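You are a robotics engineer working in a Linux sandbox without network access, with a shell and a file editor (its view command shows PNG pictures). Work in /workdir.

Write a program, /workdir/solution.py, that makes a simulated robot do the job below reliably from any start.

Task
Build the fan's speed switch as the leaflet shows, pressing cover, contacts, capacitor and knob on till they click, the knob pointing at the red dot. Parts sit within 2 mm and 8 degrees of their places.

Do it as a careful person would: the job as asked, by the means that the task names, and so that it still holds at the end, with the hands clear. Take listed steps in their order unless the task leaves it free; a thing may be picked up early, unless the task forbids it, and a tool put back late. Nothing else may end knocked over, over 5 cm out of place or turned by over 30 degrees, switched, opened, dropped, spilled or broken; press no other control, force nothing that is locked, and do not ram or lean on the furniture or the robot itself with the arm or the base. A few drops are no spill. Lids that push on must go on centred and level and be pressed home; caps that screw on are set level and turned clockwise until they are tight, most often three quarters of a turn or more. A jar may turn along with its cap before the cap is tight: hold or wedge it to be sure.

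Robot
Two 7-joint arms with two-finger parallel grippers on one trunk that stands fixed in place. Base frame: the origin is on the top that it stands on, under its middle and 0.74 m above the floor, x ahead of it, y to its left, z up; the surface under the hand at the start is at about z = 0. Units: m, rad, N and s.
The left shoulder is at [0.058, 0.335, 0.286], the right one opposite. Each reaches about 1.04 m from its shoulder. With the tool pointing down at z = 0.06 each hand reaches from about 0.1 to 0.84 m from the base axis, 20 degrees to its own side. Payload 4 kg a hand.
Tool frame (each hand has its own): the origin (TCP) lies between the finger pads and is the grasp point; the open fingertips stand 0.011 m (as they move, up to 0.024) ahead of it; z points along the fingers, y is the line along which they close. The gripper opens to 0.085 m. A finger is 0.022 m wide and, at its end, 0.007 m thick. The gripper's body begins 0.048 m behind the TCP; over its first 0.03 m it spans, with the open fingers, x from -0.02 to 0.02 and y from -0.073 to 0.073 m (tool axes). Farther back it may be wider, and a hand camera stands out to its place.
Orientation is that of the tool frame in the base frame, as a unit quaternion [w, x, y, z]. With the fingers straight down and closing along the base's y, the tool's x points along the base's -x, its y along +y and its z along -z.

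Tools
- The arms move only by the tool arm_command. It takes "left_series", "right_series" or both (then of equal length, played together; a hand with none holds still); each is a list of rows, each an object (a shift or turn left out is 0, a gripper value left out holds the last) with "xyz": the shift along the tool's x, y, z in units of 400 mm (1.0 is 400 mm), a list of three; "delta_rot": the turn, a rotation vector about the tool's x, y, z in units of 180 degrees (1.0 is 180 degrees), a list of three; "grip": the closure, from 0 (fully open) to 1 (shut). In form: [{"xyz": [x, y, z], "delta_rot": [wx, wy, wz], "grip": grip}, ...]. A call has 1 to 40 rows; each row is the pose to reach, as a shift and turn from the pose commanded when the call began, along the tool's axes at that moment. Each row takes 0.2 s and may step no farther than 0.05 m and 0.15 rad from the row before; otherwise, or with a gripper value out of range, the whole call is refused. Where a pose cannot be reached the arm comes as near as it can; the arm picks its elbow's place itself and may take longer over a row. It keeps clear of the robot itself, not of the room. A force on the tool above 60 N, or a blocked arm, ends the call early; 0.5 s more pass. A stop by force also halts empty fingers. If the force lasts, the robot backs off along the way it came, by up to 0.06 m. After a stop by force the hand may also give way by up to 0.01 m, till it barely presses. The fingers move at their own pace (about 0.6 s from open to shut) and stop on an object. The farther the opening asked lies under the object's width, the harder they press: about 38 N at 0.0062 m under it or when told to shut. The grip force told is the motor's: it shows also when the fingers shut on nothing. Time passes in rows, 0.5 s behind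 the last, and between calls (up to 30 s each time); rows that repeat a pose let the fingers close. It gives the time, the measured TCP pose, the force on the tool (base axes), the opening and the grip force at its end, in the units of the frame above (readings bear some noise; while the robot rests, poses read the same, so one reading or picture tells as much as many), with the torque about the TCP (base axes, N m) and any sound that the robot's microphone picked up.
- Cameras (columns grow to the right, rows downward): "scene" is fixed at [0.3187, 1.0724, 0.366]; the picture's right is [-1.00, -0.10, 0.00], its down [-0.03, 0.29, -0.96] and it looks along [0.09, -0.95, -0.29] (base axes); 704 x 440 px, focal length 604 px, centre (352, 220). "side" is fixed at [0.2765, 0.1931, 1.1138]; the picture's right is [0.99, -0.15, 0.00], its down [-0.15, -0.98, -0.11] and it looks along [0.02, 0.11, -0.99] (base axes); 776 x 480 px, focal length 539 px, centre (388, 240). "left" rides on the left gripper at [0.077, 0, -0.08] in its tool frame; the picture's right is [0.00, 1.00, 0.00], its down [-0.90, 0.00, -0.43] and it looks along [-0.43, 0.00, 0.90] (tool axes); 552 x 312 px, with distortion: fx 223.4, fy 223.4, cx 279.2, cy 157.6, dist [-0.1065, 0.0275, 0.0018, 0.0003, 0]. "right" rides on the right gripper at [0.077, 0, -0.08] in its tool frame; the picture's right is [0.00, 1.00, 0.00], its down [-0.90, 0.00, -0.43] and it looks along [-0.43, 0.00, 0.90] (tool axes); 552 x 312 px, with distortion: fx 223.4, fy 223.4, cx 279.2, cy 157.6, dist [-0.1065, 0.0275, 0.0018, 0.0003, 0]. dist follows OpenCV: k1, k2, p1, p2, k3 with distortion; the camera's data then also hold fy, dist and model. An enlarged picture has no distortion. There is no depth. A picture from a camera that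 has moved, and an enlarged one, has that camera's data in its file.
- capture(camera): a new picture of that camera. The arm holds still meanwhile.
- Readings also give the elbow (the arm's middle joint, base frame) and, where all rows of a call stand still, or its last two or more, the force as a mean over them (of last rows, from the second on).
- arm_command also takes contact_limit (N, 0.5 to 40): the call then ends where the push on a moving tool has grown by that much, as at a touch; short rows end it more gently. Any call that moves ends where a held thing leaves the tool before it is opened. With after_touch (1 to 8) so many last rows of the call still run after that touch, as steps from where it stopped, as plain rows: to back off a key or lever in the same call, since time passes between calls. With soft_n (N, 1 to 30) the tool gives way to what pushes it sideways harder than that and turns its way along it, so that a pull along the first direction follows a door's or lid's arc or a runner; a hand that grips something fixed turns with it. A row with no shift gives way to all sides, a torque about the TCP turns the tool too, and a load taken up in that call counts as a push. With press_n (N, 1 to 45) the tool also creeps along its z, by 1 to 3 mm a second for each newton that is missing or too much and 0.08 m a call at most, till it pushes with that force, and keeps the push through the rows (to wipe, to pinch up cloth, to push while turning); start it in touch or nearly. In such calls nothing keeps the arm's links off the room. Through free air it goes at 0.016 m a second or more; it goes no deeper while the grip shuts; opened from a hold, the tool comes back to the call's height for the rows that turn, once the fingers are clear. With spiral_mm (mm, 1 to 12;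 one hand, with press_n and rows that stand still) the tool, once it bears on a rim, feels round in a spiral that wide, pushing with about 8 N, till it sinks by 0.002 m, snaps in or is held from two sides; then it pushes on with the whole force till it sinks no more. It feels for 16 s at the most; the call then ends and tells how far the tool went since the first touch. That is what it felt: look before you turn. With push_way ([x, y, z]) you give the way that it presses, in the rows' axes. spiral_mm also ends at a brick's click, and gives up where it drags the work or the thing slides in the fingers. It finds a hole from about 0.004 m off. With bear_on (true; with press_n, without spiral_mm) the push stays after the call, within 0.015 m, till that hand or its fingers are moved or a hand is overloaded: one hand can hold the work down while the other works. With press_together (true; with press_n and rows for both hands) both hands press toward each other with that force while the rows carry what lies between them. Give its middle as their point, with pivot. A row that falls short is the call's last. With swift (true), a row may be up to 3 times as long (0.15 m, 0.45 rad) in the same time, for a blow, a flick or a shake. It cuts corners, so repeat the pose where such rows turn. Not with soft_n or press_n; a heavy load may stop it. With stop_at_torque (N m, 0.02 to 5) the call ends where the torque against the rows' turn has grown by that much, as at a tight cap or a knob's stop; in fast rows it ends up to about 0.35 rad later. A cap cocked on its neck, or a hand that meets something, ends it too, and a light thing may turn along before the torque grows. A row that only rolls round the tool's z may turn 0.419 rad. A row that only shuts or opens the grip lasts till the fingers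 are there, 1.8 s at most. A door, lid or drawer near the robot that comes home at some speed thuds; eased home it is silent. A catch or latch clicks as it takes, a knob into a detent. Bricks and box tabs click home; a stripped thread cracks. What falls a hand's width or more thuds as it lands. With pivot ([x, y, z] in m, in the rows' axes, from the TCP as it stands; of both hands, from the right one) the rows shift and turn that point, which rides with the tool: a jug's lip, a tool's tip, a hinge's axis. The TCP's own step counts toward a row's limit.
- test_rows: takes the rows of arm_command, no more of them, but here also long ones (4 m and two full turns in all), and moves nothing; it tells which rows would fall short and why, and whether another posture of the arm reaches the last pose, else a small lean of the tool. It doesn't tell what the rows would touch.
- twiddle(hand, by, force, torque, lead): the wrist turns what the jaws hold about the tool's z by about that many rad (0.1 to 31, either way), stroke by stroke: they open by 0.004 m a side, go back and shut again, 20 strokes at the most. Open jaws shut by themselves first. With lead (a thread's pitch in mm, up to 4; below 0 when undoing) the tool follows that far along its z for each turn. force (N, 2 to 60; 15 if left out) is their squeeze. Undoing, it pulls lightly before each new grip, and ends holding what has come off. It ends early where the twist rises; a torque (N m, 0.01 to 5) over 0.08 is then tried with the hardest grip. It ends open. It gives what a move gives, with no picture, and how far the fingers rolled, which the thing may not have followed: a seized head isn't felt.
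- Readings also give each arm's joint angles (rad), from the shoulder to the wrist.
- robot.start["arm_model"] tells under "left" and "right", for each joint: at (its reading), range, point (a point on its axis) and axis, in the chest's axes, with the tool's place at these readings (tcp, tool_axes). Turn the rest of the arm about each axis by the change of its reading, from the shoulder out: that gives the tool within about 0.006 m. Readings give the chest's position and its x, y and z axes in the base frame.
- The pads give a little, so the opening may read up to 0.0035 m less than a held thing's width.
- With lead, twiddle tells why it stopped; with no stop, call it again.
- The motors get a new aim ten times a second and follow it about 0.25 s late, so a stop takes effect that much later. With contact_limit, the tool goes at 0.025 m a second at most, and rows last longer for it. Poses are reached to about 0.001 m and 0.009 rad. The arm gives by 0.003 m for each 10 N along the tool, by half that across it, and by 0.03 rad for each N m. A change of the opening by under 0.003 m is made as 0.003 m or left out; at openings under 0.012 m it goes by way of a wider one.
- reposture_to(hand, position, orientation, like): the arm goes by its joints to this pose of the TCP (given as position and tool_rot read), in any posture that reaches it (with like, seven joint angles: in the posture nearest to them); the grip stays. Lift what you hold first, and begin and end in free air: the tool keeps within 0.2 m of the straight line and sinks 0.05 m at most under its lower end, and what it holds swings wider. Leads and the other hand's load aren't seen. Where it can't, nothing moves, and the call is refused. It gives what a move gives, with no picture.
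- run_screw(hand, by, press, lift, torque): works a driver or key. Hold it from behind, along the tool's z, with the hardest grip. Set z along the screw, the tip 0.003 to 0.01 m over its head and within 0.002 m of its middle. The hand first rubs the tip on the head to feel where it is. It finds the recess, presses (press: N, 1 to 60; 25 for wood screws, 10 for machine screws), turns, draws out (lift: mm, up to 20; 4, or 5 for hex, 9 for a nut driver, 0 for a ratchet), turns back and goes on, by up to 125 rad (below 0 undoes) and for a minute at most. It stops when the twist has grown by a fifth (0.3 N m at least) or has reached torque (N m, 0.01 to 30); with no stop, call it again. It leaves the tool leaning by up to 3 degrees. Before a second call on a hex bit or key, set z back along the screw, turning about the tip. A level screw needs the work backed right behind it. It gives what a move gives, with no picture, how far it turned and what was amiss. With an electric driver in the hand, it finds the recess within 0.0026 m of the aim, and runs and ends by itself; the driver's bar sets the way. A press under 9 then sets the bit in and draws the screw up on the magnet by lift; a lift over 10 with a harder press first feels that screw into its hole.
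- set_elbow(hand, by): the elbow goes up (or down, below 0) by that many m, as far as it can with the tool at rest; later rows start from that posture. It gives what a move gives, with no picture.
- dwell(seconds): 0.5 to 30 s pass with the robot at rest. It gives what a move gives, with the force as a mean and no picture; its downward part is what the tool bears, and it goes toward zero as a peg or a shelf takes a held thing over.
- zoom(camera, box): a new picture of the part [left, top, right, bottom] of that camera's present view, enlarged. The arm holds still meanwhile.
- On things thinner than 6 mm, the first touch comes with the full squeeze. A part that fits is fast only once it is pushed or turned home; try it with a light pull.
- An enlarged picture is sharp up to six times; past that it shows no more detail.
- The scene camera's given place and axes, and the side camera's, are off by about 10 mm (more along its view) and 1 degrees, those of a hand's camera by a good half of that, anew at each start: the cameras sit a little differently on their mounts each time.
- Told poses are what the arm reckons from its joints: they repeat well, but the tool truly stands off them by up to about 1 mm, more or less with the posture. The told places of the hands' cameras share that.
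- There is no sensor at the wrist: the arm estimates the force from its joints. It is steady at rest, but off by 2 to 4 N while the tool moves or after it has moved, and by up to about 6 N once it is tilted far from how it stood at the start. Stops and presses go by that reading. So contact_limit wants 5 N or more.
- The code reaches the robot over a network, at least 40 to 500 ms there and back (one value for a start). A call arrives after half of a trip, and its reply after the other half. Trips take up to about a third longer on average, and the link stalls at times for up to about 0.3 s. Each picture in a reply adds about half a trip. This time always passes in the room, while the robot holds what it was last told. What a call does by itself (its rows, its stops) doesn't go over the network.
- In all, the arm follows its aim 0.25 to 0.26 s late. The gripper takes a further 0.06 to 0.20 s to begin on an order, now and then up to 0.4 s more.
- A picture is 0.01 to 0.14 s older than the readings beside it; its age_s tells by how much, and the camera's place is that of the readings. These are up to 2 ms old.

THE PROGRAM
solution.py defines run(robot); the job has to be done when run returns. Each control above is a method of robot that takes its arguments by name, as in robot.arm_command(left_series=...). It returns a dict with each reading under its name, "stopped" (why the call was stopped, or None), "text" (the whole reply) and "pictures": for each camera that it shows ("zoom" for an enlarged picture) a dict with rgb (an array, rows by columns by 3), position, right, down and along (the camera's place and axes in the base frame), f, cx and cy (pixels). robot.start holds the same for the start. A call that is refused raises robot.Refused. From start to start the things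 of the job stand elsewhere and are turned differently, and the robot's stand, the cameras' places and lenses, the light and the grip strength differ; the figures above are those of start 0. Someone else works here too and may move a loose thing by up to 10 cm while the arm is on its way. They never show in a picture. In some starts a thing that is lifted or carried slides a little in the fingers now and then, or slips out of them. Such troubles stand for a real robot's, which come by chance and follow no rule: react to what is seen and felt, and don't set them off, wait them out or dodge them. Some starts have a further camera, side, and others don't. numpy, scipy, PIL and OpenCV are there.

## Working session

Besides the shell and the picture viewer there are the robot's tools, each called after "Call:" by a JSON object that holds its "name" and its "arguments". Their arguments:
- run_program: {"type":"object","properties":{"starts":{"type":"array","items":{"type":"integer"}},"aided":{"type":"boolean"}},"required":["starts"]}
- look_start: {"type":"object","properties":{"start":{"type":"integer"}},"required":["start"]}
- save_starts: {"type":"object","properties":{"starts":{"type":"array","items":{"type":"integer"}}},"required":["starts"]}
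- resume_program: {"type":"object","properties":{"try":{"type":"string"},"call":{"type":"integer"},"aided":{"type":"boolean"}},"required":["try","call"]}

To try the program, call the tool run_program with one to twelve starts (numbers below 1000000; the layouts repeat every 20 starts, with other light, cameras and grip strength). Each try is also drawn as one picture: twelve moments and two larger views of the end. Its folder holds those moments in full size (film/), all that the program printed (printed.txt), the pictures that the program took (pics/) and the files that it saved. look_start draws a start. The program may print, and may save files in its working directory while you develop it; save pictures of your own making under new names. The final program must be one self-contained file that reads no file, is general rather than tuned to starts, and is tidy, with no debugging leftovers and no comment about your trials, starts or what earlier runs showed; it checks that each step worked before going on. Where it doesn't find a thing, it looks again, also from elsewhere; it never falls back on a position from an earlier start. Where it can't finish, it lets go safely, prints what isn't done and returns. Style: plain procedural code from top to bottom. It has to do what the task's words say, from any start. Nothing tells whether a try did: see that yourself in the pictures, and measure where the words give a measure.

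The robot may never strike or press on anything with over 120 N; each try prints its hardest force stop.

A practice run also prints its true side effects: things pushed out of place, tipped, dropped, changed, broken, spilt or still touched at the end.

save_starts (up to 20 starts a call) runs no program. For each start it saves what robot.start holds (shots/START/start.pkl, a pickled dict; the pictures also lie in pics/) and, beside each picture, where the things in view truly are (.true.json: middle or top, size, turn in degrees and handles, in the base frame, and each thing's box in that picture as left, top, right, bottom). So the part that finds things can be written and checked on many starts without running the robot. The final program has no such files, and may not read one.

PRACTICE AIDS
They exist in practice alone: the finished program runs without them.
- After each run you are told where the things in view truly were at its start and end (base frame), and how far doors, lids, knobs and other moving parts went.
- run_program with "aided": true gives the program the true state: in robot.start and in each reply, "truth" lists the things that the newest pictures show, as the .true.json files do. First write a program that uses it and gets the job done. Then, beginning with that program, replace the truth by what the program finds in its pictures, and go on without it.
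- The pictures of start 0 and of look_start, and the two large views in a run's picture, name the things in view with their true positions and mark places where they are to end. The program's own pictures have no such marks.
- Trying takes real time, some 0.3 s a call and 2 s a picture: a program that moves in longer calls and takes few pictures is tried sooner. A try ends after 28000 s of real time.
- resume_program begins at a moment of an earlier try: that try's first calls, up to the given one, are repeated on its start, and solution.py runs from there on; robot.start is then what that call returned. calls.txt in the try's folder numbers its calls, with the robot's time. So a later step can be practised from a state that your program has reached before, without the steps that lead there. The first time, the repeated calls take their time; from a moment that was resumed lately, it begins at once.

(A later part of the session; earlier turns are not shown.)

```bash
cd /workdir; cat src/p20_mesh.py src/p40_fit.py src/p45_search.py src/p47_colour.py; cat dev/debug.py dev/b.sh dev/tr.sh
```

```text
# ---------------------------------------------------------------- shapes

def oblong(width, depth, z, radius=0.0, x=0.0, y=0.0, slope=0.0):
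    """A level (or sloping) rectangle, with round corners if a radius is given."""
    points = []
    for corner, (sx, sy) in enumerate(((1, 1), (-1, 1), (-1, -1), (1, -1))):
        for a in np.pi / 2 * (corner + np.linspace(0, 1, 5 if radius else 1)):
            v = sy * (depth / 2 - radius) + radius * np.sin(a)
            points.append((x + sx * (width / 2 - radius) + radius * np.cos(a), y + v, z + slope * v))
    return np.array(points)


def circle(radius, z, x=0.0, y=0.0, corners=32):
    a = np.arange(corners) * 2 * np.pi / corners
    return np.stack([x + radius * np.cos(a), y + radius * np.sin(a), np.full(corners, z)], 1)


def solid(*rings, sharp=0.6):
    """The closed surface through a stack of rings: its triangles, and its edges with their faces' normals."""
    a = np.array(rings) * MM
    b = np.roll(a, -1, axis=1)
    sides = unit(np.cross(b[1:] - a[:-1], a[1:] - b[:-1]))
    caps = [np.broadcast_to(sign * unit(np.cross(a[i], b[i]).sum(0)), a[:1].shape) for i, sign in ((0, -1), (-1, 1))]
    faces = np.concatenate([caps[0], sides, caps[1]])
    edges = np.concatenate([np.stack([a, b], 2), np.stack([a[:-1], a[1:]], 2)]).reshape(-1, 2, 3)
    normals = np.concatenate([np.stack([faces[:-1], faces[1:]], 2),
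                              np.stack([sides, np.roll(sides, 1, axis=1)], 2)]).reshape(-1, 2, 3)
    hubs = np.broadcast_to(a.mean(1, keepdims=True), a.shape)
    triangles = np.concatenate([np.stack([a[:-1], b[:-1], b[1:]], 2), np.stack([a[:-1], b[1:], a[1:]], 2),
                                np.stack([hubs[:1], b[:1], a[:1]], 2), np.stack([hubs[-1:], a[-1:], b[-1:]], 2)])
    creases = 0.6 * ((normals[:, 0] * normals[:, 1]).sum(1) < np.cos(sharp))
    return {'triangles': triangles.reshape(-1, 3, 3), 'edges': edges, 'normals': normals, 'creases': creases}


def box(width, depth, bottom, top, x=0.0, y=0.0):
    return solid(oblong(width, depth, bottom, x=x, y=y), oblong(width, depth, top, x=x, y=y))


def marking(outline):
    """An outline drawn on a face that looks up."""
    a = np.array(outline) * MM
    return {'triangles': np.zeros((0, 3, 3)), 'edges': np.stack([a, np.roll(a, -1, axis=0)], 1),
            'normals': np.tile(UP, (len(a), 2, 1)), 'creases': np.ones(len(a))}


def joined(*pieces):
    return {key: np.concatenate([piece[key] for piece in pieces]) for key in pieces[0]}




def moved(shape, T):
    return {**shape, 'triangles': apply(T, shape['triangles']), 'edges': apply(T, shape['edges']),
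            'normals': shape['normals'] @ T[:3, :3].T}
# ---------------------------------------------------------------- fitting shapes to pictures

def view_of(picture, camera):
    """A picture without distortion, prepared for edge finding, seen from the pose camera."""
    rgb = picture['rgb']
    f, centre = picture['f'], np.array([picture['cx'], picture['cy']]) - 0.5
    if picture.get('dist') is not None:
        K = np.array([[f, 0, centre[0]], [0, picture.get('fy', f), centre[1]], [0, 0, 1]])
        square = np.array([[f, 0, centre[0]], [0, f, centre[1]], [0, 0, 1]])
        rgb = cv2.undistort(rgb, K, np.array(picture['dist'], float), None, square)
    tones = cv2.GaussianBlur(rgb.astype(np.float32), (0, 0), 0.7)
    return {'rgb': rgb, 'tones': tones, 'f': f, 'centre': centre, 'camera': camera,
            'size': np.array(rgb.shape[1::-1])}


def project(view, points):
    """Pixels and depths of points given in the base frame."""
    q = apply(inverse(view['camera']), points)
    depth = np.maximum(q[..., 2], 1e-3)
    return view['centre'] + view['f'] * q[..., :2] / depth[..., None], depth


def on_plane(view, pixels, z):
    """Where the rays through these pixels meet the level z."""
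    xy = (np.asarray(pixels, float) - view['centre']) / view['f']
    rays = np.concatenate([xy, np.ones_like(xy[..., :1])], -1) @ view['camera'][:3, :3].T
    origin = view['camera'][:3, 3]
    return origin + rays * ((z - origin[2]) / np.minimum(rays[..., 2:], -1e-6))


def in_picture(view, pixels, margin=3):
    return ((pixels >= margin) & (pixels <= view['size'] - 1 - margin)).all(-1)


def hidden(view, points, things):
    """Which points lie behind one of the things, each a shape with its pose."""
    pixels, depth = project(view, points)
    covered = np.zeros(len(points), bool)
    if not len(points):
        return covered
    spots = np.c_[pixels, np.ones(len(pixels))].T
    for shape, T in things:
        corners, depths = project(view, apply(T, shape['triangles']))
        u, v = corners[:, 1] - corners[:, 0], corners[:, 2] - corners[:, 0]
        keep = ((u[:, 0] * v[:, 1] - u[:, 1] * v[:, 0] < -0.05) & (depths.min(1) > 0.01)
                & (corners.max(1) > pixels.min(0)).all(1) & (corners.min(1) < pixels.max(0)).all(1))
        if keep.any():
            frames = np.concatenate([corners[keep], np.ones((keep.sum(), 3, 1))], 2).transpose(0, 2, 1)
            shares = np.linalg.inv(frames) @ spots
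            nearness = (shares / depths[keep][:, :, None]).sum(1)
            covered |= ((shares.min(1) > -1e-6) & (nearness * (depth - 0.4 * MM) > 1)).any(0)
    return covered


def edge_points(view, shape, T, others=(), count=400):
    """Points along the shape's visible edges, in its own frame: place, direction and weight."""
    eye = apply(inverse(T), view['camera'][:3, 3])
    edges = shape['edges']
    facing = ((eye - edges.mean(1))[:, None] * shape['normals']).sum(2) > 0
    weights = np.where(facing[:, 0] != facing[:, 1], 1.0, shape['creases'] * facing[:, 0])
    ends = project(view, apply(T, edges))[0]
    keep = (weights > 0) & (ends.max(1) > 0).all(1) & (ends.min(1) < view['size']).all(1)
    index = np.flatnonzero(keep)
    lengths = np.minimum(np.linalg.norm(ends[index, 1] - ends[index, 0], axis=1), view['size'][0])
    reach = np.r_[0, np.cumsum(lengths)]
    spacing = max(reach[-1] / count, 2.0)
    stations = np.arange(spacing / 2, reach[-1], spacing)
    which = np.searchsorted(reach, stations) - 1
    share, index = (stations - reach[which]) / lengths[which], index[which]
    along = edges[index, 1] - edges[index, 0]
    points = edges[index, 0] + share[:, None] * along
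    world = apply(T, points)
    seen = in_picture(view, project(view, world)[0]) & ~hidden(view, world, [(shape, T), *others])
    return {'at': points[seen], 'along': unit(along[seen]), 'weight': weights[index[seen]],
            'edge': index[seen], 'share': share[seen]}


def image_edges(view, points, T):
    """Pixels of the edge points, and the unit normals of the edges there."""
    pixels = project(view, apply(T, points['at']))[0]
    along = unit(project(view, apply(T, points['at'] + 1e-4 * points['along']))[0] - pixels)
    return pixels, np.stack([-along[:, 1], along[:, 0]], 1)


def match_edges(view, pixels, normals, reach):
    """For each point, the offset in pixels to the best edge across it, and that edge's strength (0 to 1)."""
    steps = np.arange(-np.ceil(reach) - 2, np.ceil(reach) + 2.1, 0.5)
    tangents = np.stack([normals[:, 1], -normals[:, 0]], 1)
    line = pixels[:, None] + steps[None, :, None] * normals[:, None]
    profile = 0
    for side in (-1.5, 0, 1.5):
        spots = (line + side * tangents[:, None]).astype(np.float32)
        profile = profile + cv2.remap(view['tones'], spots, None, cv2.INTER_LINEAR, None, cv2.BORDER_REPLICATE) / 3
    slope = np.linalg.norm(profile[:, 2:] - profile[:, :-2], axis=2)
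    before, here, after = slope[:, :-2], slope[:, 1:-1], slope[:, 2:]
    offsets = steps[2:-2] + 0.25 * (before - after) / np.minimum(before - 2 * here + after, -1e-9)
    contrast = here / (profile[:, 2:-2].mean(2) + 40)
    strength = np.where((here >= before) & (here > after), contrast ** 2 / (contrast ** 2 + 0.05 ** 2), 0)
    liking = strength * contrast ** 0.25 * np.exp(-0.5 * (np.clip(offsets, -99, 99) / (0.6 * reach)) ** 2)
    best = np.arange(len(pixels)), liking.argmax(1)
    return np.clip(offsets[best], -reach - 2, reach + 2), strength[best]


def edge_rates(view, points, T, normals):
    """How far each edge point moves across its edge, in pixels, for each of the six nudges of T."""
    M = inverse(view['camera']) @ T
    q = apply(M, points['at'])
    across = np.c_[normals, -(normals * q[:, :2]).sum(1) / q[:, 2]] * (view['f'] / q[:, 2:]) @ M[:3, :3]
    return np.c_[across, np.cross(points['at'], across)]


def refine(view, shape, T, prior, spread, others=(), reaches=(6, 4, 3, 2, 2, 1.5, 1.5), count=500):
    """Fits T to the picture's edges, held to the pose prior by the six spreads. Gives the pose and its quality."""
    firmness = np.diag(1 / np.square(spread))
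    quality = 0.0
    for i, reach in enumerate(reaches):
        if i % 3 == 0:
            points = edge_points(view, shape, T, others, count)
            if len(points['at']) < 12:
                return T, 0.0
        pixels, normals = image_edges(view, points, T)
        offsets, strength = match_edges(view, pixels, normals, reach)
        rates = edge_rates(view, points, T, normals)
        error, step = difference(prior, T), np.zeros(6)
        for _ in range(4):
            misfit = (offsets - rates @ step) / (0.5 * reach)
            weights = points['weight'] * strength / (1 + misfit ** 2) ** 2 * 60 / len(offsets)
            weighted = rates.T * weights
            step = np.linalg.solve(weighted @ rates + firmness, weighted @ offsets - firmness @ error)
        T = nudged(T, step)
        agree = strength * np.exp(-0.5 * ((offsets - rates @ step) / 1.2) ** 2)
        quality = float((points['weight'] * agree).sum() / points['weight'].sum())
    return T, quality


def edge_field(view, cell):
    """The picture's edges on a grid of cell pixels: strength as length, twice the direction as angle."""
    small = cv2.resize(view['tones'], None, fx=1 / cell, fy=1 / cell, interpolation=cv2.INTER_AREA)
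    gx, gy = cv2.Sobel(small, -1, 1, 0, scale=0.125), cv2.Sobel(small, -1, 0, 1, scale=0.125)
    xx, xy, yy = (gx * gx).sum(2), (gx * gy).sum(2), (gy * gy).sum(2)
    contrast = np.sqrt(xx + yy) / (small.mean(2) + 40)
    field = np.dstack([xx - yy, 2 * xy]) * (contrast / (contrast + 0.08) / (xx + yy + 1e-6))[..., None]
    field = np.pad(cv2.GaussianBlur(field, (0, 0), 0.5), ((1, 1), (1, 1), (0, 0)))
    return np.ascontiguousarray(field, np.float32).view(np.complex64)[..., 0]


def search(view, shape, guesses, shifts, step, others, best, count=200):
    """Tries each guessed pose at each shift (spaced by step). Gives the best distinct poses."""
    depth = project(view, guesses[0][:3, 3] + shifts.mean(0))[1]
    cell = max(1.0, 0.8 * step * view['f'] / depth)
    field = edge_field(view, cell)
    back = inverse(view['camera'])
    moves = (shifts @ back[:3, :3].T).astype(np.float32)
    scores = np.zeros((len(guesses), len(shifts)))
    for i, T in enumerate(guesses):
        points = edge_points(view, shape, T, others, count)
        if len(points['at']) < 12:
            continue
        normals = image_edges(view, points, T)[1]
        wanted = (points['weight'] * (normals[:, 0] - 1j * normals[:, 1]) ** 2).astype(np.complex64)
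        q = apply(back @ T, points['at']).astype(np.float32)
        scale = np.float32(view['f'] / cell) / (q[:, 2] + moves[:, 2:])
        u, v = [np.clip((q[:, k] + moves[:, k:k + 1]) * scale + np.float32((view['centre'][k] + 0.5) / cell + 1),
                        0, field.shape[1 - k] - 1).astype(np.int32) for k in (0, 1)]
        scores[i] = (field[v, u] @ wanted).real / points['weight'].sum()
    corners = shape['edges'][::max(1, len(shape['edges']) // 20), 0]
    found = []
    for flat in np.argsort(-scores, axis=None)[:3000]:
        i, k = divmod(flat, len(shifts))
        T = shifted(guesses[i], shifts[k])
        spots = apply(T, corners)
        if all(np.linalg.norm(spots - other, axis=1).max() > 2.5 * step for _, other in found):
            found.append((T, spots))
            if len(found) == best:
                break
    return [T for T, _ in found]


def grid(first, second, step):
    """Shifts over the rectangle that two vectors and their opposites span."""
    a, b = [np.linspace(-1, 1, 2 * int(np.ceil(np.linalg.norm(v) / step)) + 1) for v in (first, second)]
    return (a[:, None, None] * np.array(first) + b[:, None] * np.array(second)).reshape(-1, 3)


def fits_of(view, shape, guesses, shifts, step, spread, others=(), best=4):
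    """The few poses that fit the picture best among the guesses and shifts, each with its quality."""
    first = np.clip(1.3 * step * view['f'] / project(view, guesses[0][:3, 3])[1], 3, 12)
    return [refine(view, shape, T, T, spread, others, np.geomspace(first, 1.5, 6))
            for T in search(view, shape, guesses, shifts, step, others, best)]


def locate(view, shape, guesses, shifts, step, spread, others=()):
    return max(fits_of(view, shape, guesses, shifts, step, spread, others), key=lambda fit: fit[1])


# ---------------------------------------------------------------- colours

def hsv_of(rgb):
    """Hue in degrees, saturation and value."""
    rgb = np.asarray(rgb, np.float32)
    return np.moveaxis(cv2.cvtColor(rgb.reshape(-1, 1, 3) / 255, cv2.COLOR_RGB2HSV).reshape(rgb.shape), -1, 0)


def colour_is(name, rgb):
    hue, saturation, value = hsv_of(rgb)
    middle, half, least, most = COLOURS[name]
    return (abs((hue - middle + 180) % 360 - 180) <= half) & (saturation >= least) & (saturation <= most) & (value > 0.1)


def tray_tone(view):
    """The trays' colour in this picture, as logarithms; None if it shows too little of them."""
    green = colour_is('green', view['tones'])
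    return np.log(np.median(view['tones'][green], 0) + 4) if green.mean() > 0.04 else None


def tint_masks(view):
    """For each tint, the pixels of a mosaic that have it. Taken against the trays' colour, tints bear no cast."""
    tones = cv2.GaussianBlur(view['tones'], (0, 0), 1)
    logs = np.log(tones + 4) - view['tray tone']
    red, blue = logs[..., 0] - logs[..., 1], logs[..., 2] - logs[..., 1]
    nearest = np.argmin([np.hypot(red - a, blue - b) for a, b in TINTS.values()], 0)
    masks = {name: nearest == i for i, name in enumerate(TINTS)}
    masks['brown'] |= masks['wood'] & (share_within(masks['wood'], 30) < 0.3)
    masks['dark'] = tones[..., 1] < 0.42 * cv2.medianBlur(view['rgb'][..., 1].copy(), 121)
    masks['glare'] = tones.max(2) > 245
    return masks


def silhouette(view, things):
    mask = np.zeros(view['rgb'].shape[:2], np.uint8)
    for shape, T in things:
        pixels, depths = project(view, apply(T, shape['triangles']))
        for corners in np.clip(pixels[depths.min(1) > 0.01], -9999, 9999).round().astype(np.int32):
            cv2.fillConvexPoly(mask, corners, 1)
    return mask > 0


def distance_to(mask):
    return cv2.distanceTransform((~mask).astype(np.uint8), cv2.DIST_L2, 3)


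def colours_at(view, points):
    """The picture's colours at a grid of points; black where it doesn't show them."""
    pixels, depth = project(view, points)
    pixels = np.where(depth[..., None] > 0.01, np.clip(pixels, -9, 9999), -9).astype(np.float32)
    return cv2.remap(view['tones'], pixels, None, cv2.INTER_LINEAR)


def level_grid(centre, half, cell, z):
    steps = np.arange(-round(half / cell), round(half / cell) + 1) * cell
    x, y = np.meshgrid(centre[0] + steps, centre[1] + steps, indexing='ij')
    return np.dstack([x, y, np.full_like(x, z)])


def share_within(mask, radius):
    """For each cell, the share of the cells within the radius that the mask holds."""
    disc = cv2.getStructuringElement(cv2.MORPH_ELLIPSE, (2 * round(radius) + 1,) * 2).astype(np.float32)
    return cv2.filter2D(mask.astype(np.float32), -1, disc / disc.sum(), borderType=cv2.BORDER_CONSTANT)


def rough_foot(views):
    """Where the pictures show the teal foot between its two trays, roughly, and how sure that is (0 to 3)."""
    cell = 0.01
    floor = level_grid((0.2, 0), 0.8, cell, 0.015)
    colours = [colours_at(view, floor) for view in views]
    teal, green = [np.max([share_within(colour_is(name, rgb), 0.085 / cell) for rgb in colours], 0)
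                   for name in ('teal', 'green')]
    best = 0.0, None
    for yaw in np.arange(0, np.pi, np.pi / 60):
        x, y = TRAY_DISTANCE / cell * np.array([np.cos(yaw), np.sin(yaw)])
        trays = [cv2.warpAffine(green, np.array([[1, 0, side * y], [0, 1, side * x]]), green.shape) for side in (-1, 1)]
        score = teal * (1 + sum(trays))
        if score.max() > best[0]:
            x, y, _ = floor[np.unravel_index(score.argmax(), score.shape)]
            faces_robot = np.cos(yaw) * y - np.sin(yaw) * x > 0
            best = score.max(), upright(x, y, 0, yaw if faces_robot else yaw - np.pi)
    return best


# ======== development logging
import pickle, time as _time, traceback
LOG=[]
def log(*a):
    with open('trace.txt','a') as f: print(*a,file=f)
np.set_printoptions(suppress=True,linewidth=220,precision=3)
def mm(v): return np.round(np.asarray(v)*1e3,1)
def keep(view,shape=None,T=None,q=0,others=(),tag='',**k):
    v={a:b for a,b in view.items() if a not in('tones','rgb','fingers')}; v['jpg']=cv2.imencode('.webp',view['rgb'],[cv2.IMWRITE_WEBP_QUALITY,96])[1]; v['opening']=opening(now['hand']) if now.get('hand') else 0
    name=lambda s:next((n for n,K in KINDS.items() if K['shape'] is s),'FITTINGS' if s is FITTINGS else 'FOOT' if s is FOOT else None)
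    LOG.append(dict(view=v,shape=(name(shape) or 'FOOT') if shape is not None else None,T=T,q=q,others=[(name(s),P) for s,P in others if name(s)],tag=tag,truth=now.get('truth'),**k)); return len(LOG)-1
def caller(n=2):
    import sys
    return sys._getframe(n).f_code.co_name
_send=send
def send(hand,poses,gap=None,touching=False,**o):
    s=_send(hand,poses,gap,touching,**o); r=now['reading']; o.pop('push_way',0)
    log('    send',hand[0],caller(3),len(poses),'' if gap is None else 'gap %.4f'%gap,o or '','to',mm(poses[-1][:3,3]),'err',mm(tool_pose(hand)[:3,3]-poses[-1][:3,3]),'F',r[hand+'_ft_force'],'op',r[hand+'_opening'],'el',np.round(r[hand+'_elbow'],2),'%.2f'%elbow_aside(hand),'q7',r[hand+'_joint angles'][6],[l[:170] for l in r['text'].split('\n') if not l.startswith(('left','right','chest','time'))] or '','t',r['time'])
    return s
_locate=locate
def locate(view,shape,guesses,shifts,step,spread,others=(),**k):
    t=_time.time(); T,q=_locate(view,shape,guesses,shifts,step,spread,others,**k)
    if caller() not in QUIET:
        i=keep(view,shape,T,q,others,caller(),guess=guesses[0]); log('  locate#%d'%i,caller(),LOG[i]['shape'],'q %.2f'%q,'d',mm(difference(guesses[0],T)),'%.1fs'%(_time.time()-t))
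    return T,q
QUIET=('parts_in','fit_patch')
_mosaic=mosaic
def mosaic(hand,centre,half):
    v=_mosaic(hand,centre,half); log('  mosaic#%d'%keep(v,tag='mosaic',foot=now['foot'],bench=now['bench'],placed=list(now['placed'])),mm(centre)); return v
_solve=solve_mount
def solve_mount(hand,s):
    r=_solve(hand,s); log('  mount',hand,len(s),'rms %.2f'%r,mm(difference(CAMERA_MOUNT,now['mount'][hand])),'foot',mm(now['foot'][:3,3]),round(np.degrees(yaw_of(now['foot'])),2)); return r
_reach=reachable
def reachable(hand,*g):
    r=_reach(hand,*g)
    if not r: log('  unreachable',hand,caller(),[(mm(T[:3,3]),round(np.degrees(heading_of(T))),np.round(lean_of(T),2)) for T in g],now.get('why'))
    return r
_parts_in=parts_in
def parts_in(view):
    t=_time.time(); r=_parts_in(view); log('  parts',[(p['kind'],mm(p['pose'][:3,3]).tolist(),round(np.degrees(yaw_of(p['pose']))),round(float(p['score']),2)) for p in r],'%.1fs'%(_time.time()-t))
    log('  odd truth',[(t['name'],t['centre'],t['foot_top_z'],t['yaw'],t['tilt']) for t in now.get('truth') or [] if t['tilt']>3 and 'leaf' not in t['name']]); return r
_choose=choose_grip
def choose_grip(*a):
    t=_time.time(); o=_choose(*a); log('  grip',o['hand'],'cost %.1f gap %.0f'%(o['cost'],o['gap']*1e3),'lean',np.round(lean_of(o['start']),2),'rolls %.2f %.2f'%(wrist_roll(o['hand'],o['start']),wrist_roll(o['hand'],o['end'])),'%.1fs'%(_time.time()-t)); return o
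_do=do_step
def do_step(step):
    log('=====',len(now['placed']),step['kind'],'t',now['reading']['time']); return _do(step)
_dot=find_red_dot
def find_red_dot(s):
    a=_dot(s); log('  dot %.1f'%np.degrees(a)); return a
_out=is_guided
def is_guided(hand,step):
    h=_out(hand,step); log('  out',mm(difference(now['foot']@seat_of(step),tool_pose(hand)@now['held']['hold'])),h,now['snapped']); return h
def true_of(kind,near):
    c=[t for t in now.get('truth') or [] if kind.split()[0] in t['name']]
    return min(c,key=lambda t:np.linalg.norm(t['centre']-near)) if c else None
_held=sight_held
def sight_held(hand):
    H=now['held']['hold']; kind=now['held']['kind']
    try: _held(hand)
    finally:
        c=apply(tool_pose(hand)@H,(0,0,KINDS[kind]['size'][2]/2*MM)); t=true_of(kind,c)
        log('  hold',mm(now['held']['hold'][:3,3]-H[:3,3]),mm(turn_of(now['held']['hold']@inverse(H))),*(('TRUE',mm(tool_pose(hand)[:3,:3].T@(t['centre']-c)),t['tilt']) if t else ()))
_sits=sits_right
def sits_right(hand,step,h):
    r=_sits(hand,step,h); S=now['foot']@seat_of(step); t=true_of(step['kind'],S[:3,3]); log('  sits',r,*(('TRUE',mm(S[:3,:3].T@(t['centre']-S[:3,3])),t['foot_top_z'],t['tilt']) if t else ())); return r
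class Spy:
    def __init__(s,r): s.r=r; s.start=r.start; s.Refused=r.Refused
    def __getattr__(s,n):
        f=getattr(s.r,n)
        def g(**k):
            try: x=f(**k)
            except s.r.Refused as e: log('  REFUSED',n,e); raise
            if n=='test_rows': now['why']=x['text'][:170]
            if n in('reposture_to','set_elbow'): log('  ',n,k.get('by',''),x[k['hand']+'_joint angles'],x[k['hand']+'_elbow'],x['stopped'],x['time'])
            if 'truth' in x and n in('zoom','capture'): now['truth']=x['truth']
            if n in('zoom','capture','test_rows') and 'heard' in x['text']: log('  HEARD in',n,[l for l in x['text'].split('\n') if 'heard' in l])
            return x
        return g
_Trouble=Trouble
class Trouble(_Trouble):
    def __init__(s,*a): super().__init__(*a); log('!!! TROUBLE',caller(),*a)
_run=run
def run(robot):
    t=_time.time()
    try: _run(Spy(robot))
    except Exception: log(traceback.format_exc()); raise
    finally:
        pickle.dump(LOG,open('log.pkl','wb')); log('real %.0f s'%(_time.time()-t))
#!/bin/bash
cd /workdir; cat src/p*.py $@ dev/debug.py > solution.py; python -c "import ast;ast.parse(open('solution.py').read())"
#!/bin/bash
# tr.sh run [from] [to] : compact trace
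f=$(ls -d /workdir/runs/$1*/ | head -1)trace.txt
if [ -n "$2" ]; then awk -v a="===== $2 " -v b="===== ${3:-$(($2+1))} " 'index($0,a)==1{p=1} index($0,b)==1{p=0} p' $f; else cat $f; fi | sed -E 's/ el \[[^]]*\] [0-9.]+ q7 [-0-9.]+//; s/ +/ /g; s/\[ /[/g; s/ \]/]/g; s/stopped in row ([0-9]+) \([a-z]+ hand\): the force on the tool changed by as much[^]]*/TOUCH row \1/; s/\{.contact_limit.: ([0-9]+)\}/cl\1/'
```

```bash
cd /workdir; dev/tr.sh 018 | head -60 | cut -c1-330; ls runs/018*
```

```text
 send l draw_in 12 to [326.1 284.3 200.] err [-0.2 0.5 0.2] F [0.3, 0.9, 0.5] op 0.0853 t 3.2
 send r draw_in 12 to [326.1 -284.3 200.] err [-0.3 -0.3 -0.3] F [0.0, 2.4, 0.5] op 0.0853 t 6.8
 send l park 13 to [105.9 596.1 200.] err [0. -0.5 0.5] F [0.3, 0.2, 0.4] op 0.0853 t 10.7
 send r go_over 8 gap 0.0850 to [247.3 -66.7 183.7] err [-1.1 0.4 0.5] F [0.1, 1.9, 1.0] op 0.0853 t 13.9
 send r go_over 7 gap 0.0850 to [180. 120. 170.] err [-0.4 -0.1 0.] F [0.0, 1.3, 0.0] op 0.0853 t 16.5
 locate#0 search_foot FOOT q 0.78 d [-19.7 -10.5 12.2 1.8 0.3 -1731.6] 0.7s
 send r calibrate 4 to [190.3 119.5 140.] err [0.1 0.2 0.1] F [-0.9, 1.5, 1.7] op 0.0853 t 21.4
 locate#1 calibrate FOOT q 0.77 d [-0.8 1.2 12.4 1.4 -0.7 34.] 0.4s
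 send r calibrate 13 to [190.3 119.5 140.] err [0. 0. 0.3] F [-0.4, 2.1, -0.6] op 0.0853 t 26.7
 locate#2 calibrate FOOT q 0.79 d [-0.6 -5.1 13.7 -16.7 5.3 37.2] 0.3s
 send r calibrate 13 to [190.3 119.5 140.] err [-0.2 0. 0.6] F [0.2, 2.1, 0.5] op 0.0853 t 32.1
 set_elbow 0.09999999999999998 [1.545, 0.567, 0.387, 1.695, -0.257, 0.929, -0.515] [0.0719, -0.1018, 0.639] None 33.7
 locate#3 calibrate FOOT q 0.83 d [-5.4 -5.5 12.2 -2.8 2.7 32.7] 0.4s
 send r calibrate 13 to [190.3 119.5 140.] err [0.1 -0.4 -0.7] F [0.5, 2.2, -0.6] op 0.0853 t 39.2
 set_elbow 0.09999999999999998 [1.606, 0.579, 0.489, 1.703, -0.33, 0.937, -1.902] [0.0581, -0.0971, 0.6359] None 41.0
 locate#4 calibrate FOOT q 0.85 d [-7. -1. 12. -6.8 -1.7 34.4] 0.3s
 mount right 4 rms 0.20 [4. -5.8 10. 3.4 -1.2 -1.8] foot [188.9 123.2 0.] -99.12
 dot -90.0
===== 0 latch bar t 41.0
 send r park 9 to [255.2 -149.1 170.3] err [-0.9 0.1 1.8] F [-0.2, 1.3, 0.2] op 0.0853 t 45.0
 send r park 9 to [317.9 -409.8 200.] err [1.5 -0.5 0.4] F [-0.7, 1.0, 1.2] op 0.0853 t 47.8
 reposture_to [-1.278, 0.056, 0.134, 2.189, -0.01, 0.901, -1.979] [0.062, 0.3549, 0.706] None 51.1
 send l go_over 11 gap 0.0850 to [395.6 412.8 185.6] err [1.5 1.1 -1.2] F [0.9, 0.5, 0.8] op 0.0853 t 54.9
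 send l go_over 11 gap 0.0850 to [188.9 153.2 170.] err [-0.5 0.3 -0.8] F [0.9, 0.3, 0.5] op 0.0853 t 58.4
 locate#5 search_foot FOOT q 0.70 d [-12.3 -16.7 10.4 3.4 9. -1729.3] 0.8s
 send l calibrate 4 to [187.7 123.3 140.] err [-0.2 -0.3 -0.5] F [-0.5, 0.1, -0.9] op 0.0853 t 63.2
 set_elbow 0.09999999999999998 [0.312, 0.216, -0.805, 2.354, 0.26, 0.651, -2.499] [0.144, 0.311, 0.6978] None 64.9
 locate#6 calibrate FOOT q 0.72 d [1.1 -0.4 8.1 -18.4 3.6 27.1] 0.3s
 send l calibrate 13 to [187.7 123.3 140.] err [0.8 0.6 0.2] F [0.9, 0.3, -0.8] op 0.0853 t 70.4
 set_elbow 0.09999999999999998 [0.278, 0.225, -0.84, 2.349, 0.269, 0.66, -1.054] [0.1482, 0.3132, 0.6972] None 72.5
 locate#7 calibrate FOOT q 0.77 d [-1. -1. 7.9 -2.5 8.9 29.7] 0.3s
 send l calibrate 13 to [187.7 123.3 140.] err [0.3 0.5 0.] F [0.1, 0.5, 0.2] op 0.0853 t 77.9
 set_elbow 0.09999999999999998 [0.199, 0.251, -0.942, 2.347, 0.325, 0.67, 0.382] [0.159, 0.318, 0.695] None 79.9
 locate#8 calibrate FOOT q 0.75 d [-2.5 0.9 7.8 -5.7 4. 30.6] 0.4s
 send l calibrate 13 to [187.7 123.3 140.] err [-0.2 -0. -0.1] F [0.3, 0.1, -0.1] op 0.0853 t 85.3
 set_elbow 0.09999999999999998 [0.204, 0.251, -0.948, 2.351, 0.339, 0.67, 1.815] [0.159, 0.318, 0.6951] None 87.5
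 locate#9 calibrate FOOT q 0.72 d [0.3 2.5 8.1 3.8 -14. 30.] 0.4s
 mount left 4 rms 0.35 [-2.3 -4. 6.5 4.8 12.7 6.9] foot [188.5 123.5 0.] -99.42
 send l go_over 10 gap 0.0850 to [226.6 255.4 157.1] err [0.2 0.1 -0.5] F [0.1, 0.2, -0.9] op 0.0853 t 92.5
 send l go_over 9 gap 0.0850 to [238.9 363.2 170.] err [0.3 -0.3 -0.3] F [0.5, 0.1, -0.7] op 0.0853 t 95.3
 send l go_over 2 to [253.9 338.2 170.] err [0.3 -0.9 -0.1] F [0.3, 0.4, -1.1] op 0.0853 t 98.2
 mosaic#10 [253.9 368.2 4.2]
 parts [('red key', [247.3, 341.7, 4.2], 90, 0.83), ('blue key', [247.6, 385.6, 4.2], 89, 0.83), ('yellow key', [246.8, 297.8, 4.2], 90, 0.79), ('spring', [185.0, 298.2, 4.2], 0, 0.72), ('white key', [247.9, 429.5, 4.2], 89, 0.69), ('latch bar', [319.9, 362.9, 4.2], 89, 0.69), ('spring', [185.4, 342.2, 4.2], 0, 0.68), ('spring',
 odd truth []
 grip left cost 13.9 gap 14 lean [0.12 -0.] rolls -1.56 -0.56 3.1s
 send l pick_up 6 gap 0.0144 to [319.9 360. 100.] err [0.4 -0.1 -0.1] F [0.5, 0.8, 0.8] op 0.0148 t 109.3
 locate#11 sight_part latch bar q 0.69 d [-0.3 -1. -0. -0. -0. 6.3] 0.1s
 send l pick_up 16 cl10 to [319. 360.4 35.2] err [0.2 0.1 0.4] F [0.8, 0.9, -0.2] op 0.0148 t 114.3
 locate#12 sight_part latch bar q 0.76 d [-0.1 0.1 -0. -0. -0. -0.5] 0.1s
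 send l pick_up 2 gap 0.0000 to [319. 360.4 35.2] err [0.3 0.1 0.5] F [0.3, 0.6, 0.7] op 0.0025 t 117.1
 send l hover 8 to [310.4 295.4 106.6] err [-0.5 0.2 0.2] F [0.6, 0.8, -0.9] op 0.0025 t 119.8
 send l hover 8 to [167.4 124.2 106.6] err [-0.3 0.4 0.2] F [0.9, 0.5, 0.3] op 0.0025 t 122.3
 set_elbow 0.09999999999999998 [0.803, 0.311, -0.447, 2.363, 0.33, 0.63, 0.216] [0.152, 0.243, 0.6871] None 124.1
 locate#13 sight_foot FITTINGS q 0.77 d [-0.1 -0.2 0.1 -0. -0.2 0.9] 0.1s
 send l hover 12 cl10 to [167.2 124.3 64.6] err [-0.2 -0.1 -0.3] F [-0.5, 0.6, 1.1] op 0.0025 t 128.4
 locate#14 sight_held latch bar q 0.79 d [0.5 0.1 -0.1 3.9 -0.1 -10.5] 0.0s
 locate#15 sight_held latch bar q 0.80 d [7.5 -0.1 7.4 -16.5 -514.9 -11.] 0.1s
 hold [0.5 -0.1 0.] [5.1 0.1 10.] TRUE [1.1 0.3 -0.3] 0
 locate#16 sight_foot FITTINGS q 0.74 d [0. -0.1 -0.1 -0.1 -0.3 0.8] 0.1s
 send l set_in 7 cl10 to [167.2 124.7 55.8] err [0.6 -0.6 -0.1] F [0.8, 0.6, 0.3] op 0.0025 t 132.7
calls.txt
film
film.png
log.pkl
pics
printed.txt
solution.py
trace.txt
```

```bash
cd /workdir; grep -n "unreachable\|TROUBLE\|=====" runs/018*/trace.txt | sed -E 's/array//g; s/ +/ /g' | cut -c1-330 | head -30; grep -n -A14 "===== 1 " runs/018*/trace.txt | cut -c1-260 | head -20
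```

```text
19:===== 0 latch bar t 41.0
67:===== 1 spring t 136.4
70: unreachable right choose_grip [(([185. , 298.2, 32.7]), -90, ([-0., -0.])), (([150.2, 169.4, 52.5]), -99, ([0., 0.]))] right hand would fall short: row 5, 6, 7, 8, 9, 10 (row 5: the arm would meet the robot's body; short by 0.07 m and 2.67 rad; another posture of the arm reaches the last 
71: unreachable right choose_grip [(([185. , 298.2, 32.7]), -120, ([-0., -0.])), (([150.2, 169.4, 52.5]), -99, ([0., 0.]))] right hand would fall short: row 6, 7, 8, 9, 10 (row 6: the arm would meet the robot's body; short by 0.088 m and 2.932 rad; another posture of the arm reaches the last p
72: unreachable right choose_grip [(([185. , 298.2, 32.7]), -150, ([-0., -0.])), (([150.2, 169.4, 52.5]), -99, ([0., 0.]))] right hand would fall short: row 9, 10 (row 9: the arm would meet the robot's body; short by 0.046 m and 2.723 rad; another posture of the arm reaches the last pose)
73: unreachable right choose_grip [(([185. , 298.2, 32.7]), -180, ([-0., -0.])), (([150.2, 169.4, 52.5]), -99, ([0., 0.]))] right hand would fall short: row 10, 11 (row 10: the arm would meet the robot's body; short by 0.029 m and 2.688 rad; another posture of the arm reaches the last pose)
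74: unreachable right choose_grip [(([185. , 298.2, 32.7]), 150, ([-0., -0.])), (([150.2, 169.4, 52.5]), -99, ([0., 0.]))] right hand would fall short: row 10, 11 (row 10: the arm would meet the robot's body; short by 0.021 m and 2.67 rad; another posture of the arm reaches the last pose)
75: unreachable right choose_grip [(([185. , 298.2, 32.7]), 120, ([-0., -0.])), (([150.2, 169.4, 52.5]), -99, ([0., 0.]))] right hand would fall short: row 11, 12 (row 11: the arm would meet the robot's body; short by 0.017 m and 2.67 rad; another posture of the arm reaches the last pose)
76: unreachable right choose_grip [(([184.9, 301.1, 33.4]), -90, ([-0.12, -0. ])), (([150.7, 172.3, 53.1]), -99, ([-0.12, 0.02]))] right hand would fall short: row 5, 6, 7, 8, 9, 10 (row 5: the arm would meet the robot's body; short by 0.073 m and 2.688 rad; another posture of the arm reaches the las
77: unreachable right choose_grip [(([185. , 295.3, 33.4]), -90, ([0.12, 0. ])), (([149.7, 166.5, 53.1]), -99, ([ 0.12, -0.02]))] right hand would fall short: row 5, 6, 7, 8, 9, 10 (row 5: the arm would meet the robot's body; short by 0.067 m and 2.618 rad; another posture of the arm reaches the las
78: unreachable right choose_grip [(([186.4, 300.7, 33.4]), -120, ([-0.1 , 0.06])), (([150.7, 172.3, 53.1]), -99, ([-0.12, 0.02]))] right hand would fall short: row 6, 7, 8, 9, 10 (row 6: the arm would meet the robot's body; short by 0.089 m and 2.95 rad; another posture of the arm reaches the last po
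79: unreachable right choose_grip [(([183.5, 295.7, 33.4]), -120, ([ 0.1 , -0.06])), (([149.7, 166.5, 53.1]), -99, ([ 0.12, -0.02]))] right hand would fall short: row 6, 7, 8, 9, 10 (row 6: the arm would meet the robot's body; short by 0.087 m and 2.88 rad; another posture of the arm reaches the last po
80: unreachable right choose_grip [(([187.5, 299.7, 33.4]), -150, ([-0.06, 0.1 ])), (([150.7, 172.3, 53.1]), -99, ([-0.12, 0.02]))] right hand would fall short: row 9, 10 (row 9: the arm would meet the robot's body; short by 0.045 m and 2.688 rad; another posture of the arm reaches the last pose)
81: unreachable right choose_grip [(([182.4, 296.7, 33.4]), -150, ([ 0.06, -0.1 ])), (([149.7, 166.5, 53.1]), -99, ([ 0.12, -0.02]))] right hand would fall short: row 6, 8, 9, 10 (row 6: the arm would meet the other arm; short by 0.024 m and 0.0 rad; another posture of the arm reaches the last pose)
82: unreachable right choose_grip [(([187.9, 298.2, 33.4]), -180, ([-0. , 0.12])), (([150.7, 172.3, 53.1]), -99, ([-0.12, 0.02]))] right hand would fall short: row 10, 11 (row 10: the arm would meet the robot's body; short by 0.028 m and 2.705 rad; another posture of the arm reaches the last pose)
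83: unreachable right choose_grip [(([182. , 298.2, 33.4]), -180, ([ 0. , -0.12])), (([149.7, 166.5, 53.1]), -99, ([ 0.12, -0.02]))] right hand would fall short: row 6, 7, 8, 10, 11 (row 6: the arm would meet the other arm; short by 0.067 m and 0.0 rad; another posture of the arm reaches the last pose)
84: unreachable right choose_grip [(([187.5, 296.7, 33.4]), 150, ([0.06, 0.1 ])), (([150.7, 172.3, 53.1]), -99, ([-0.12, 0.02]))] right hand would fall short: row 10, 11 (row 10: the arm would meet the robot's body; short by 0.021 m and 2.723 rad; another posture of the arm reaches the last pose)
85: unreachable right choose_grip [(([182.4, 299.7, 33.4]), 150, ([-0.06, -0.1 ])), (([149.7, 166.5, 53.1]), -99, ([ 0.12, -0.02]))] right hand would fall short: row 6, 7, 10, 11 (row 6: the arm would meet the other arm; short by 0.067 m and 0.0 rad; another posture of the arm reaches the last pose)
86: unreachable right choose_grip [(([186.4, 295.7, 33.4]), 120, ([0.1 , 0.06])), (([150.7, 172.3, 53.1]), -99, ([-0.12, 0.02]))] right hand would fall short: row 11, 12 (row 11: the arm would meet the robot's body; short by 0.016 m and 2.723 rad; another posture of the arm reaches the last pose)
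87: unreachable right choose_grip [(([183.5, 300.7, 33.4]), 120, ([-0.1 , -0.06])), (([149.7, 166.5, 53.1]), -99, ([ 0.12, -0.02]))] right hand would fall short: row 6, 11, 12 (row 6: the arm would meet the other arm; short by 0.014 m and 0.0 rad; another posture of the arm reaches the last pose)
88: unreachable right choose_grip [(([185. , 292.4, 33.7]), -90, ([0.24, 0. ])), (([149.3, 163.7, 53.4]), -99, ([ 0.24, -0.04]))] right hand would fall short: row 5, 6, 7, 8, 9, 10 (row 5: the arm would meet the robot's body; short by 0.064 m and 2.548 rad; another posture of the arm reaches the las
89: unreachable right choose_grip [(([187.9, 303.2, 33.7]), -120, ([-0.21, 0.12])), (([151.2, 175.2, 53.4]), -99, ([-0.24, 0.04]))] right hand would fall short: row 6, 7, 8, 9, 10 (row 6: the arm would meet the robot's body; short by 0.09 m and 2.967 rad; another posture of the arm reaches the last po
90: unreachable right choose_grip [(([182. , 293.1, 33.7]), -120, ([ 0.21, -0.12])), (([149.3, 163.7, 53.4]), -99, ([ 0.24, -0.04]))] right hand would fall short: row 6, 7, 8, 9, 10 (row 6: the arm would meet the robot's body; short by 0.086 m and 2.845 rad; another posture of the arm reaches the last p
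91: unreachable right choose_grip [(([190. , 295.3, 33.7]), 150, ([0.12, 0.21])), (([151.2, 175.2, 53.4]), -99, ([-0.24, 0.04]))] right hand would fall short: row 10, 11 (row 10: the arm would meet the robot's body; short by 0.02 m and 2.74 rad; another posture of the arm reaches the last pose)
92: unreachable right choose_grip [(([180.6, 290.7, 33.6]), -120, ([ 0.31, -0.18])), (([148.8, 160.9, 53.4]), -99, ([ 0.36, -0.06]))] right hand would fall short: row 6, 7, 8, 9, 10 (row 6: the arm would meet the robot's body; short by 0.084 m and 2.793 rad; another posture of the arm reaches the last p
93: unreachable right choose_grip [(([192.4, 293.9, 33.6]), 150, ([0.18, 0.31])), (([151.6, 177.9, 53.4]), -99, ([-0.36, 0.06]))] right hand would fall short: row 11, 12 (row 11: the arm would meet the robot's body; short by 0.019 m and 2.775 rad; another posture of the arm reaches the last pose)
94:!!! TROUBLE choose_grip no arm can take the spring to its place
95: unreachable right choose_grip [(([185. , 298.2, 32.7]), -90, ([-0., -0.])), (([150.2, 169.4, 52.5]), -99, ([0., 0.]))] right hand would fall short: row 5, 6, 7, 8, 9, 10 (row 5: the arm would meet the robot's body; short by 0.07 m and 2.67 rad; another posture of the arm reaches the last 
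96: unreachable right choose_grip [(([185. , 298.2, 32.7]), -120, ([-0., -0.])), (([150.2, 169.4, 52.5]), -99, ([0., 0.]))] right hand would fall short: row 6, 7, 8, 9, 10 (row 6: the arm would meet the robot's body; short by 0.088 m and 2.932 rad; another posture of the arm reaches the last p
97: unreachable right choose_grip [(([185. , 298.2, 32.7]), -150, ([-0., -0.])), (([150.2, 169.4, 52.5]), -99, ([0., 0.]))] right hand would fall short: row 9, 10 (row 9: the arm would meet the robot's body; short by 0.046 m and 2.723 rad; another posture of the arm reaches the last pose)
67:===== 1 spring t 136.4
68-    send l park 13   to [386.9 403.9 152.9] err [-0.1  0.7 -1. ] F [0.5, -0.3, 1.1] op 0.0079 el [0.17 0.35 0.69] 0.00 q7 0.529  t 141.0
69-    send l park 12   to [ 92.5 598.  200. ] err [-0.5 -0.8  0.2] F [0.6, -0.9, -0.2] op 0.0079 el [0.07 0.35 0.71] 0.01 q7 0.611  t 144.5
70-  unreachable right choose_grip [(array([185. , 298.2,  32.7]), -90, array([-0., -0.])), (array([150.2, 169.4,  52.5]), -99, array([0., 0.]))] right hand would fall short: row 5, 6, 7, 8, 9, 10 (row 5: the arm would meet the robot's body; short by 0.07 m an
71-  unreachable right choose_grip [(array([185. , 298.2,  32.7]), -120, array([-0., -0.])), (array([150.2, 169.4,  52.5]), -99, array([0., 0.]))] right hand would fall short: row 6, 7, 8, 9, 10 (row 6: the arm would meet the robot's body; short by 0.088 m and
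72-  unreachable right choose_grip [(array([185. , 298.2,  32.7]), -150, array([-0., -0.])), (array([150.2, 169.4,  52.5]), -99, array([0., 0.]))] right hand would fall short: row 9, 10 (row 9: the arm would meet the robot's body; short by 0.046 m and 2.723 ra
73-  unreachable right choose_grip [(array([185. , 298.2,  32.7]), -180, array([-0., -0.])), (array([150.2, 169.4,  52.5]), -99, array([0., 0.]))] right hand would fall short: row 10, 11 (row 10: the arm would meet the robot's body; short by 0.029 m and 2.688 
74-  unreachable right choose_grip [(array([185. , 298.2,  32.7]), 150, array([-0., -0.])), (array([150.2, 169.4,  52.5]), -99, array([0., 0.]))] right hand would fall short: row 10, 11 (row 10: the arm would meet the robot's body; short by 0.021 m and 2.67 ra
75-  unreachable right choose_grip [(array([185. , 298.2,  32.7]), 120, array([-0., -0.])), (array([150.2, 169.4,  52.5]), -99, array([0., 0.]))] right hand would fall short: row 11, 12 (row 11: the arm would meet the robot's body; short by 0.017 m and 2.67 ra
76-  unreachable right choose_grip [(array([184.9, 301.1,  33.4]), -90, array([-0.12, -0.  ])), (array([150.7, 172.3,  53.1]), -99, array([-0.12,  0.02]))] right hand would fall short: row 5, 6, 7, 8, 9, 10 (row 5: the arm would meet the robot's body; short by
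77-  unreachable right choose_grip [(array([185. , 295.3,  33.4]), -90, array([0.12, 0.  ])), (array([149.7, 166.5,  53.1]), -99, array([ 0.12, -0.02]))] right hand would fall short: row 5, 6, 7, 8, 9, 10 (row 5: the arm would meet the robot's body; short by 0
78-  unreachable right choose_grip [(array([186.4, 300.7,  33.4]), -120, array([-0.1 ,  0.06])), (array([150.7, 172.3,  53.1]), -99, array([-0.12,  0.02]))] right hand would fall short: row 6, 7, 8, 9, 10 (row 6: the arm would meet the robot's body; short by 0
79-  unreachable right choose_grip [(array([183.5, 295.7,  33.4]), -120, array([ 0.1 , -0.06])), (array([149.7, 166.5,  53.1]), -99, array([ 0.12, -0.02]))] right hand would fall short: row 6, 7, 8, 9, 10 (row 6: the arm would meet the robot's body; short by 0
80-  unreachable right choose_grip [(array([187.5, 299.7,  33.4]), -150, array([-0.06,  0.1 ])), (array([150.7, 172.3,  53.1]), -99, array([-0.12,  0.02]))] right hand would fall short: row 9, 10 (row 9: the arm would meet the robot's body; short by 0.045 m an
81-  unreachable right choose_grip [(array([182.4, 296.7,  33.4]), -150, array([ 0.06, -0.1 ])), (array([149.7, 166.5,  53.1]), -99, array([ 0.12, -0.02]))] right hand would fall short: row 6, 8, 9, 10 (row 6: the arm would meet the other arm; short by 0.024 m
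```

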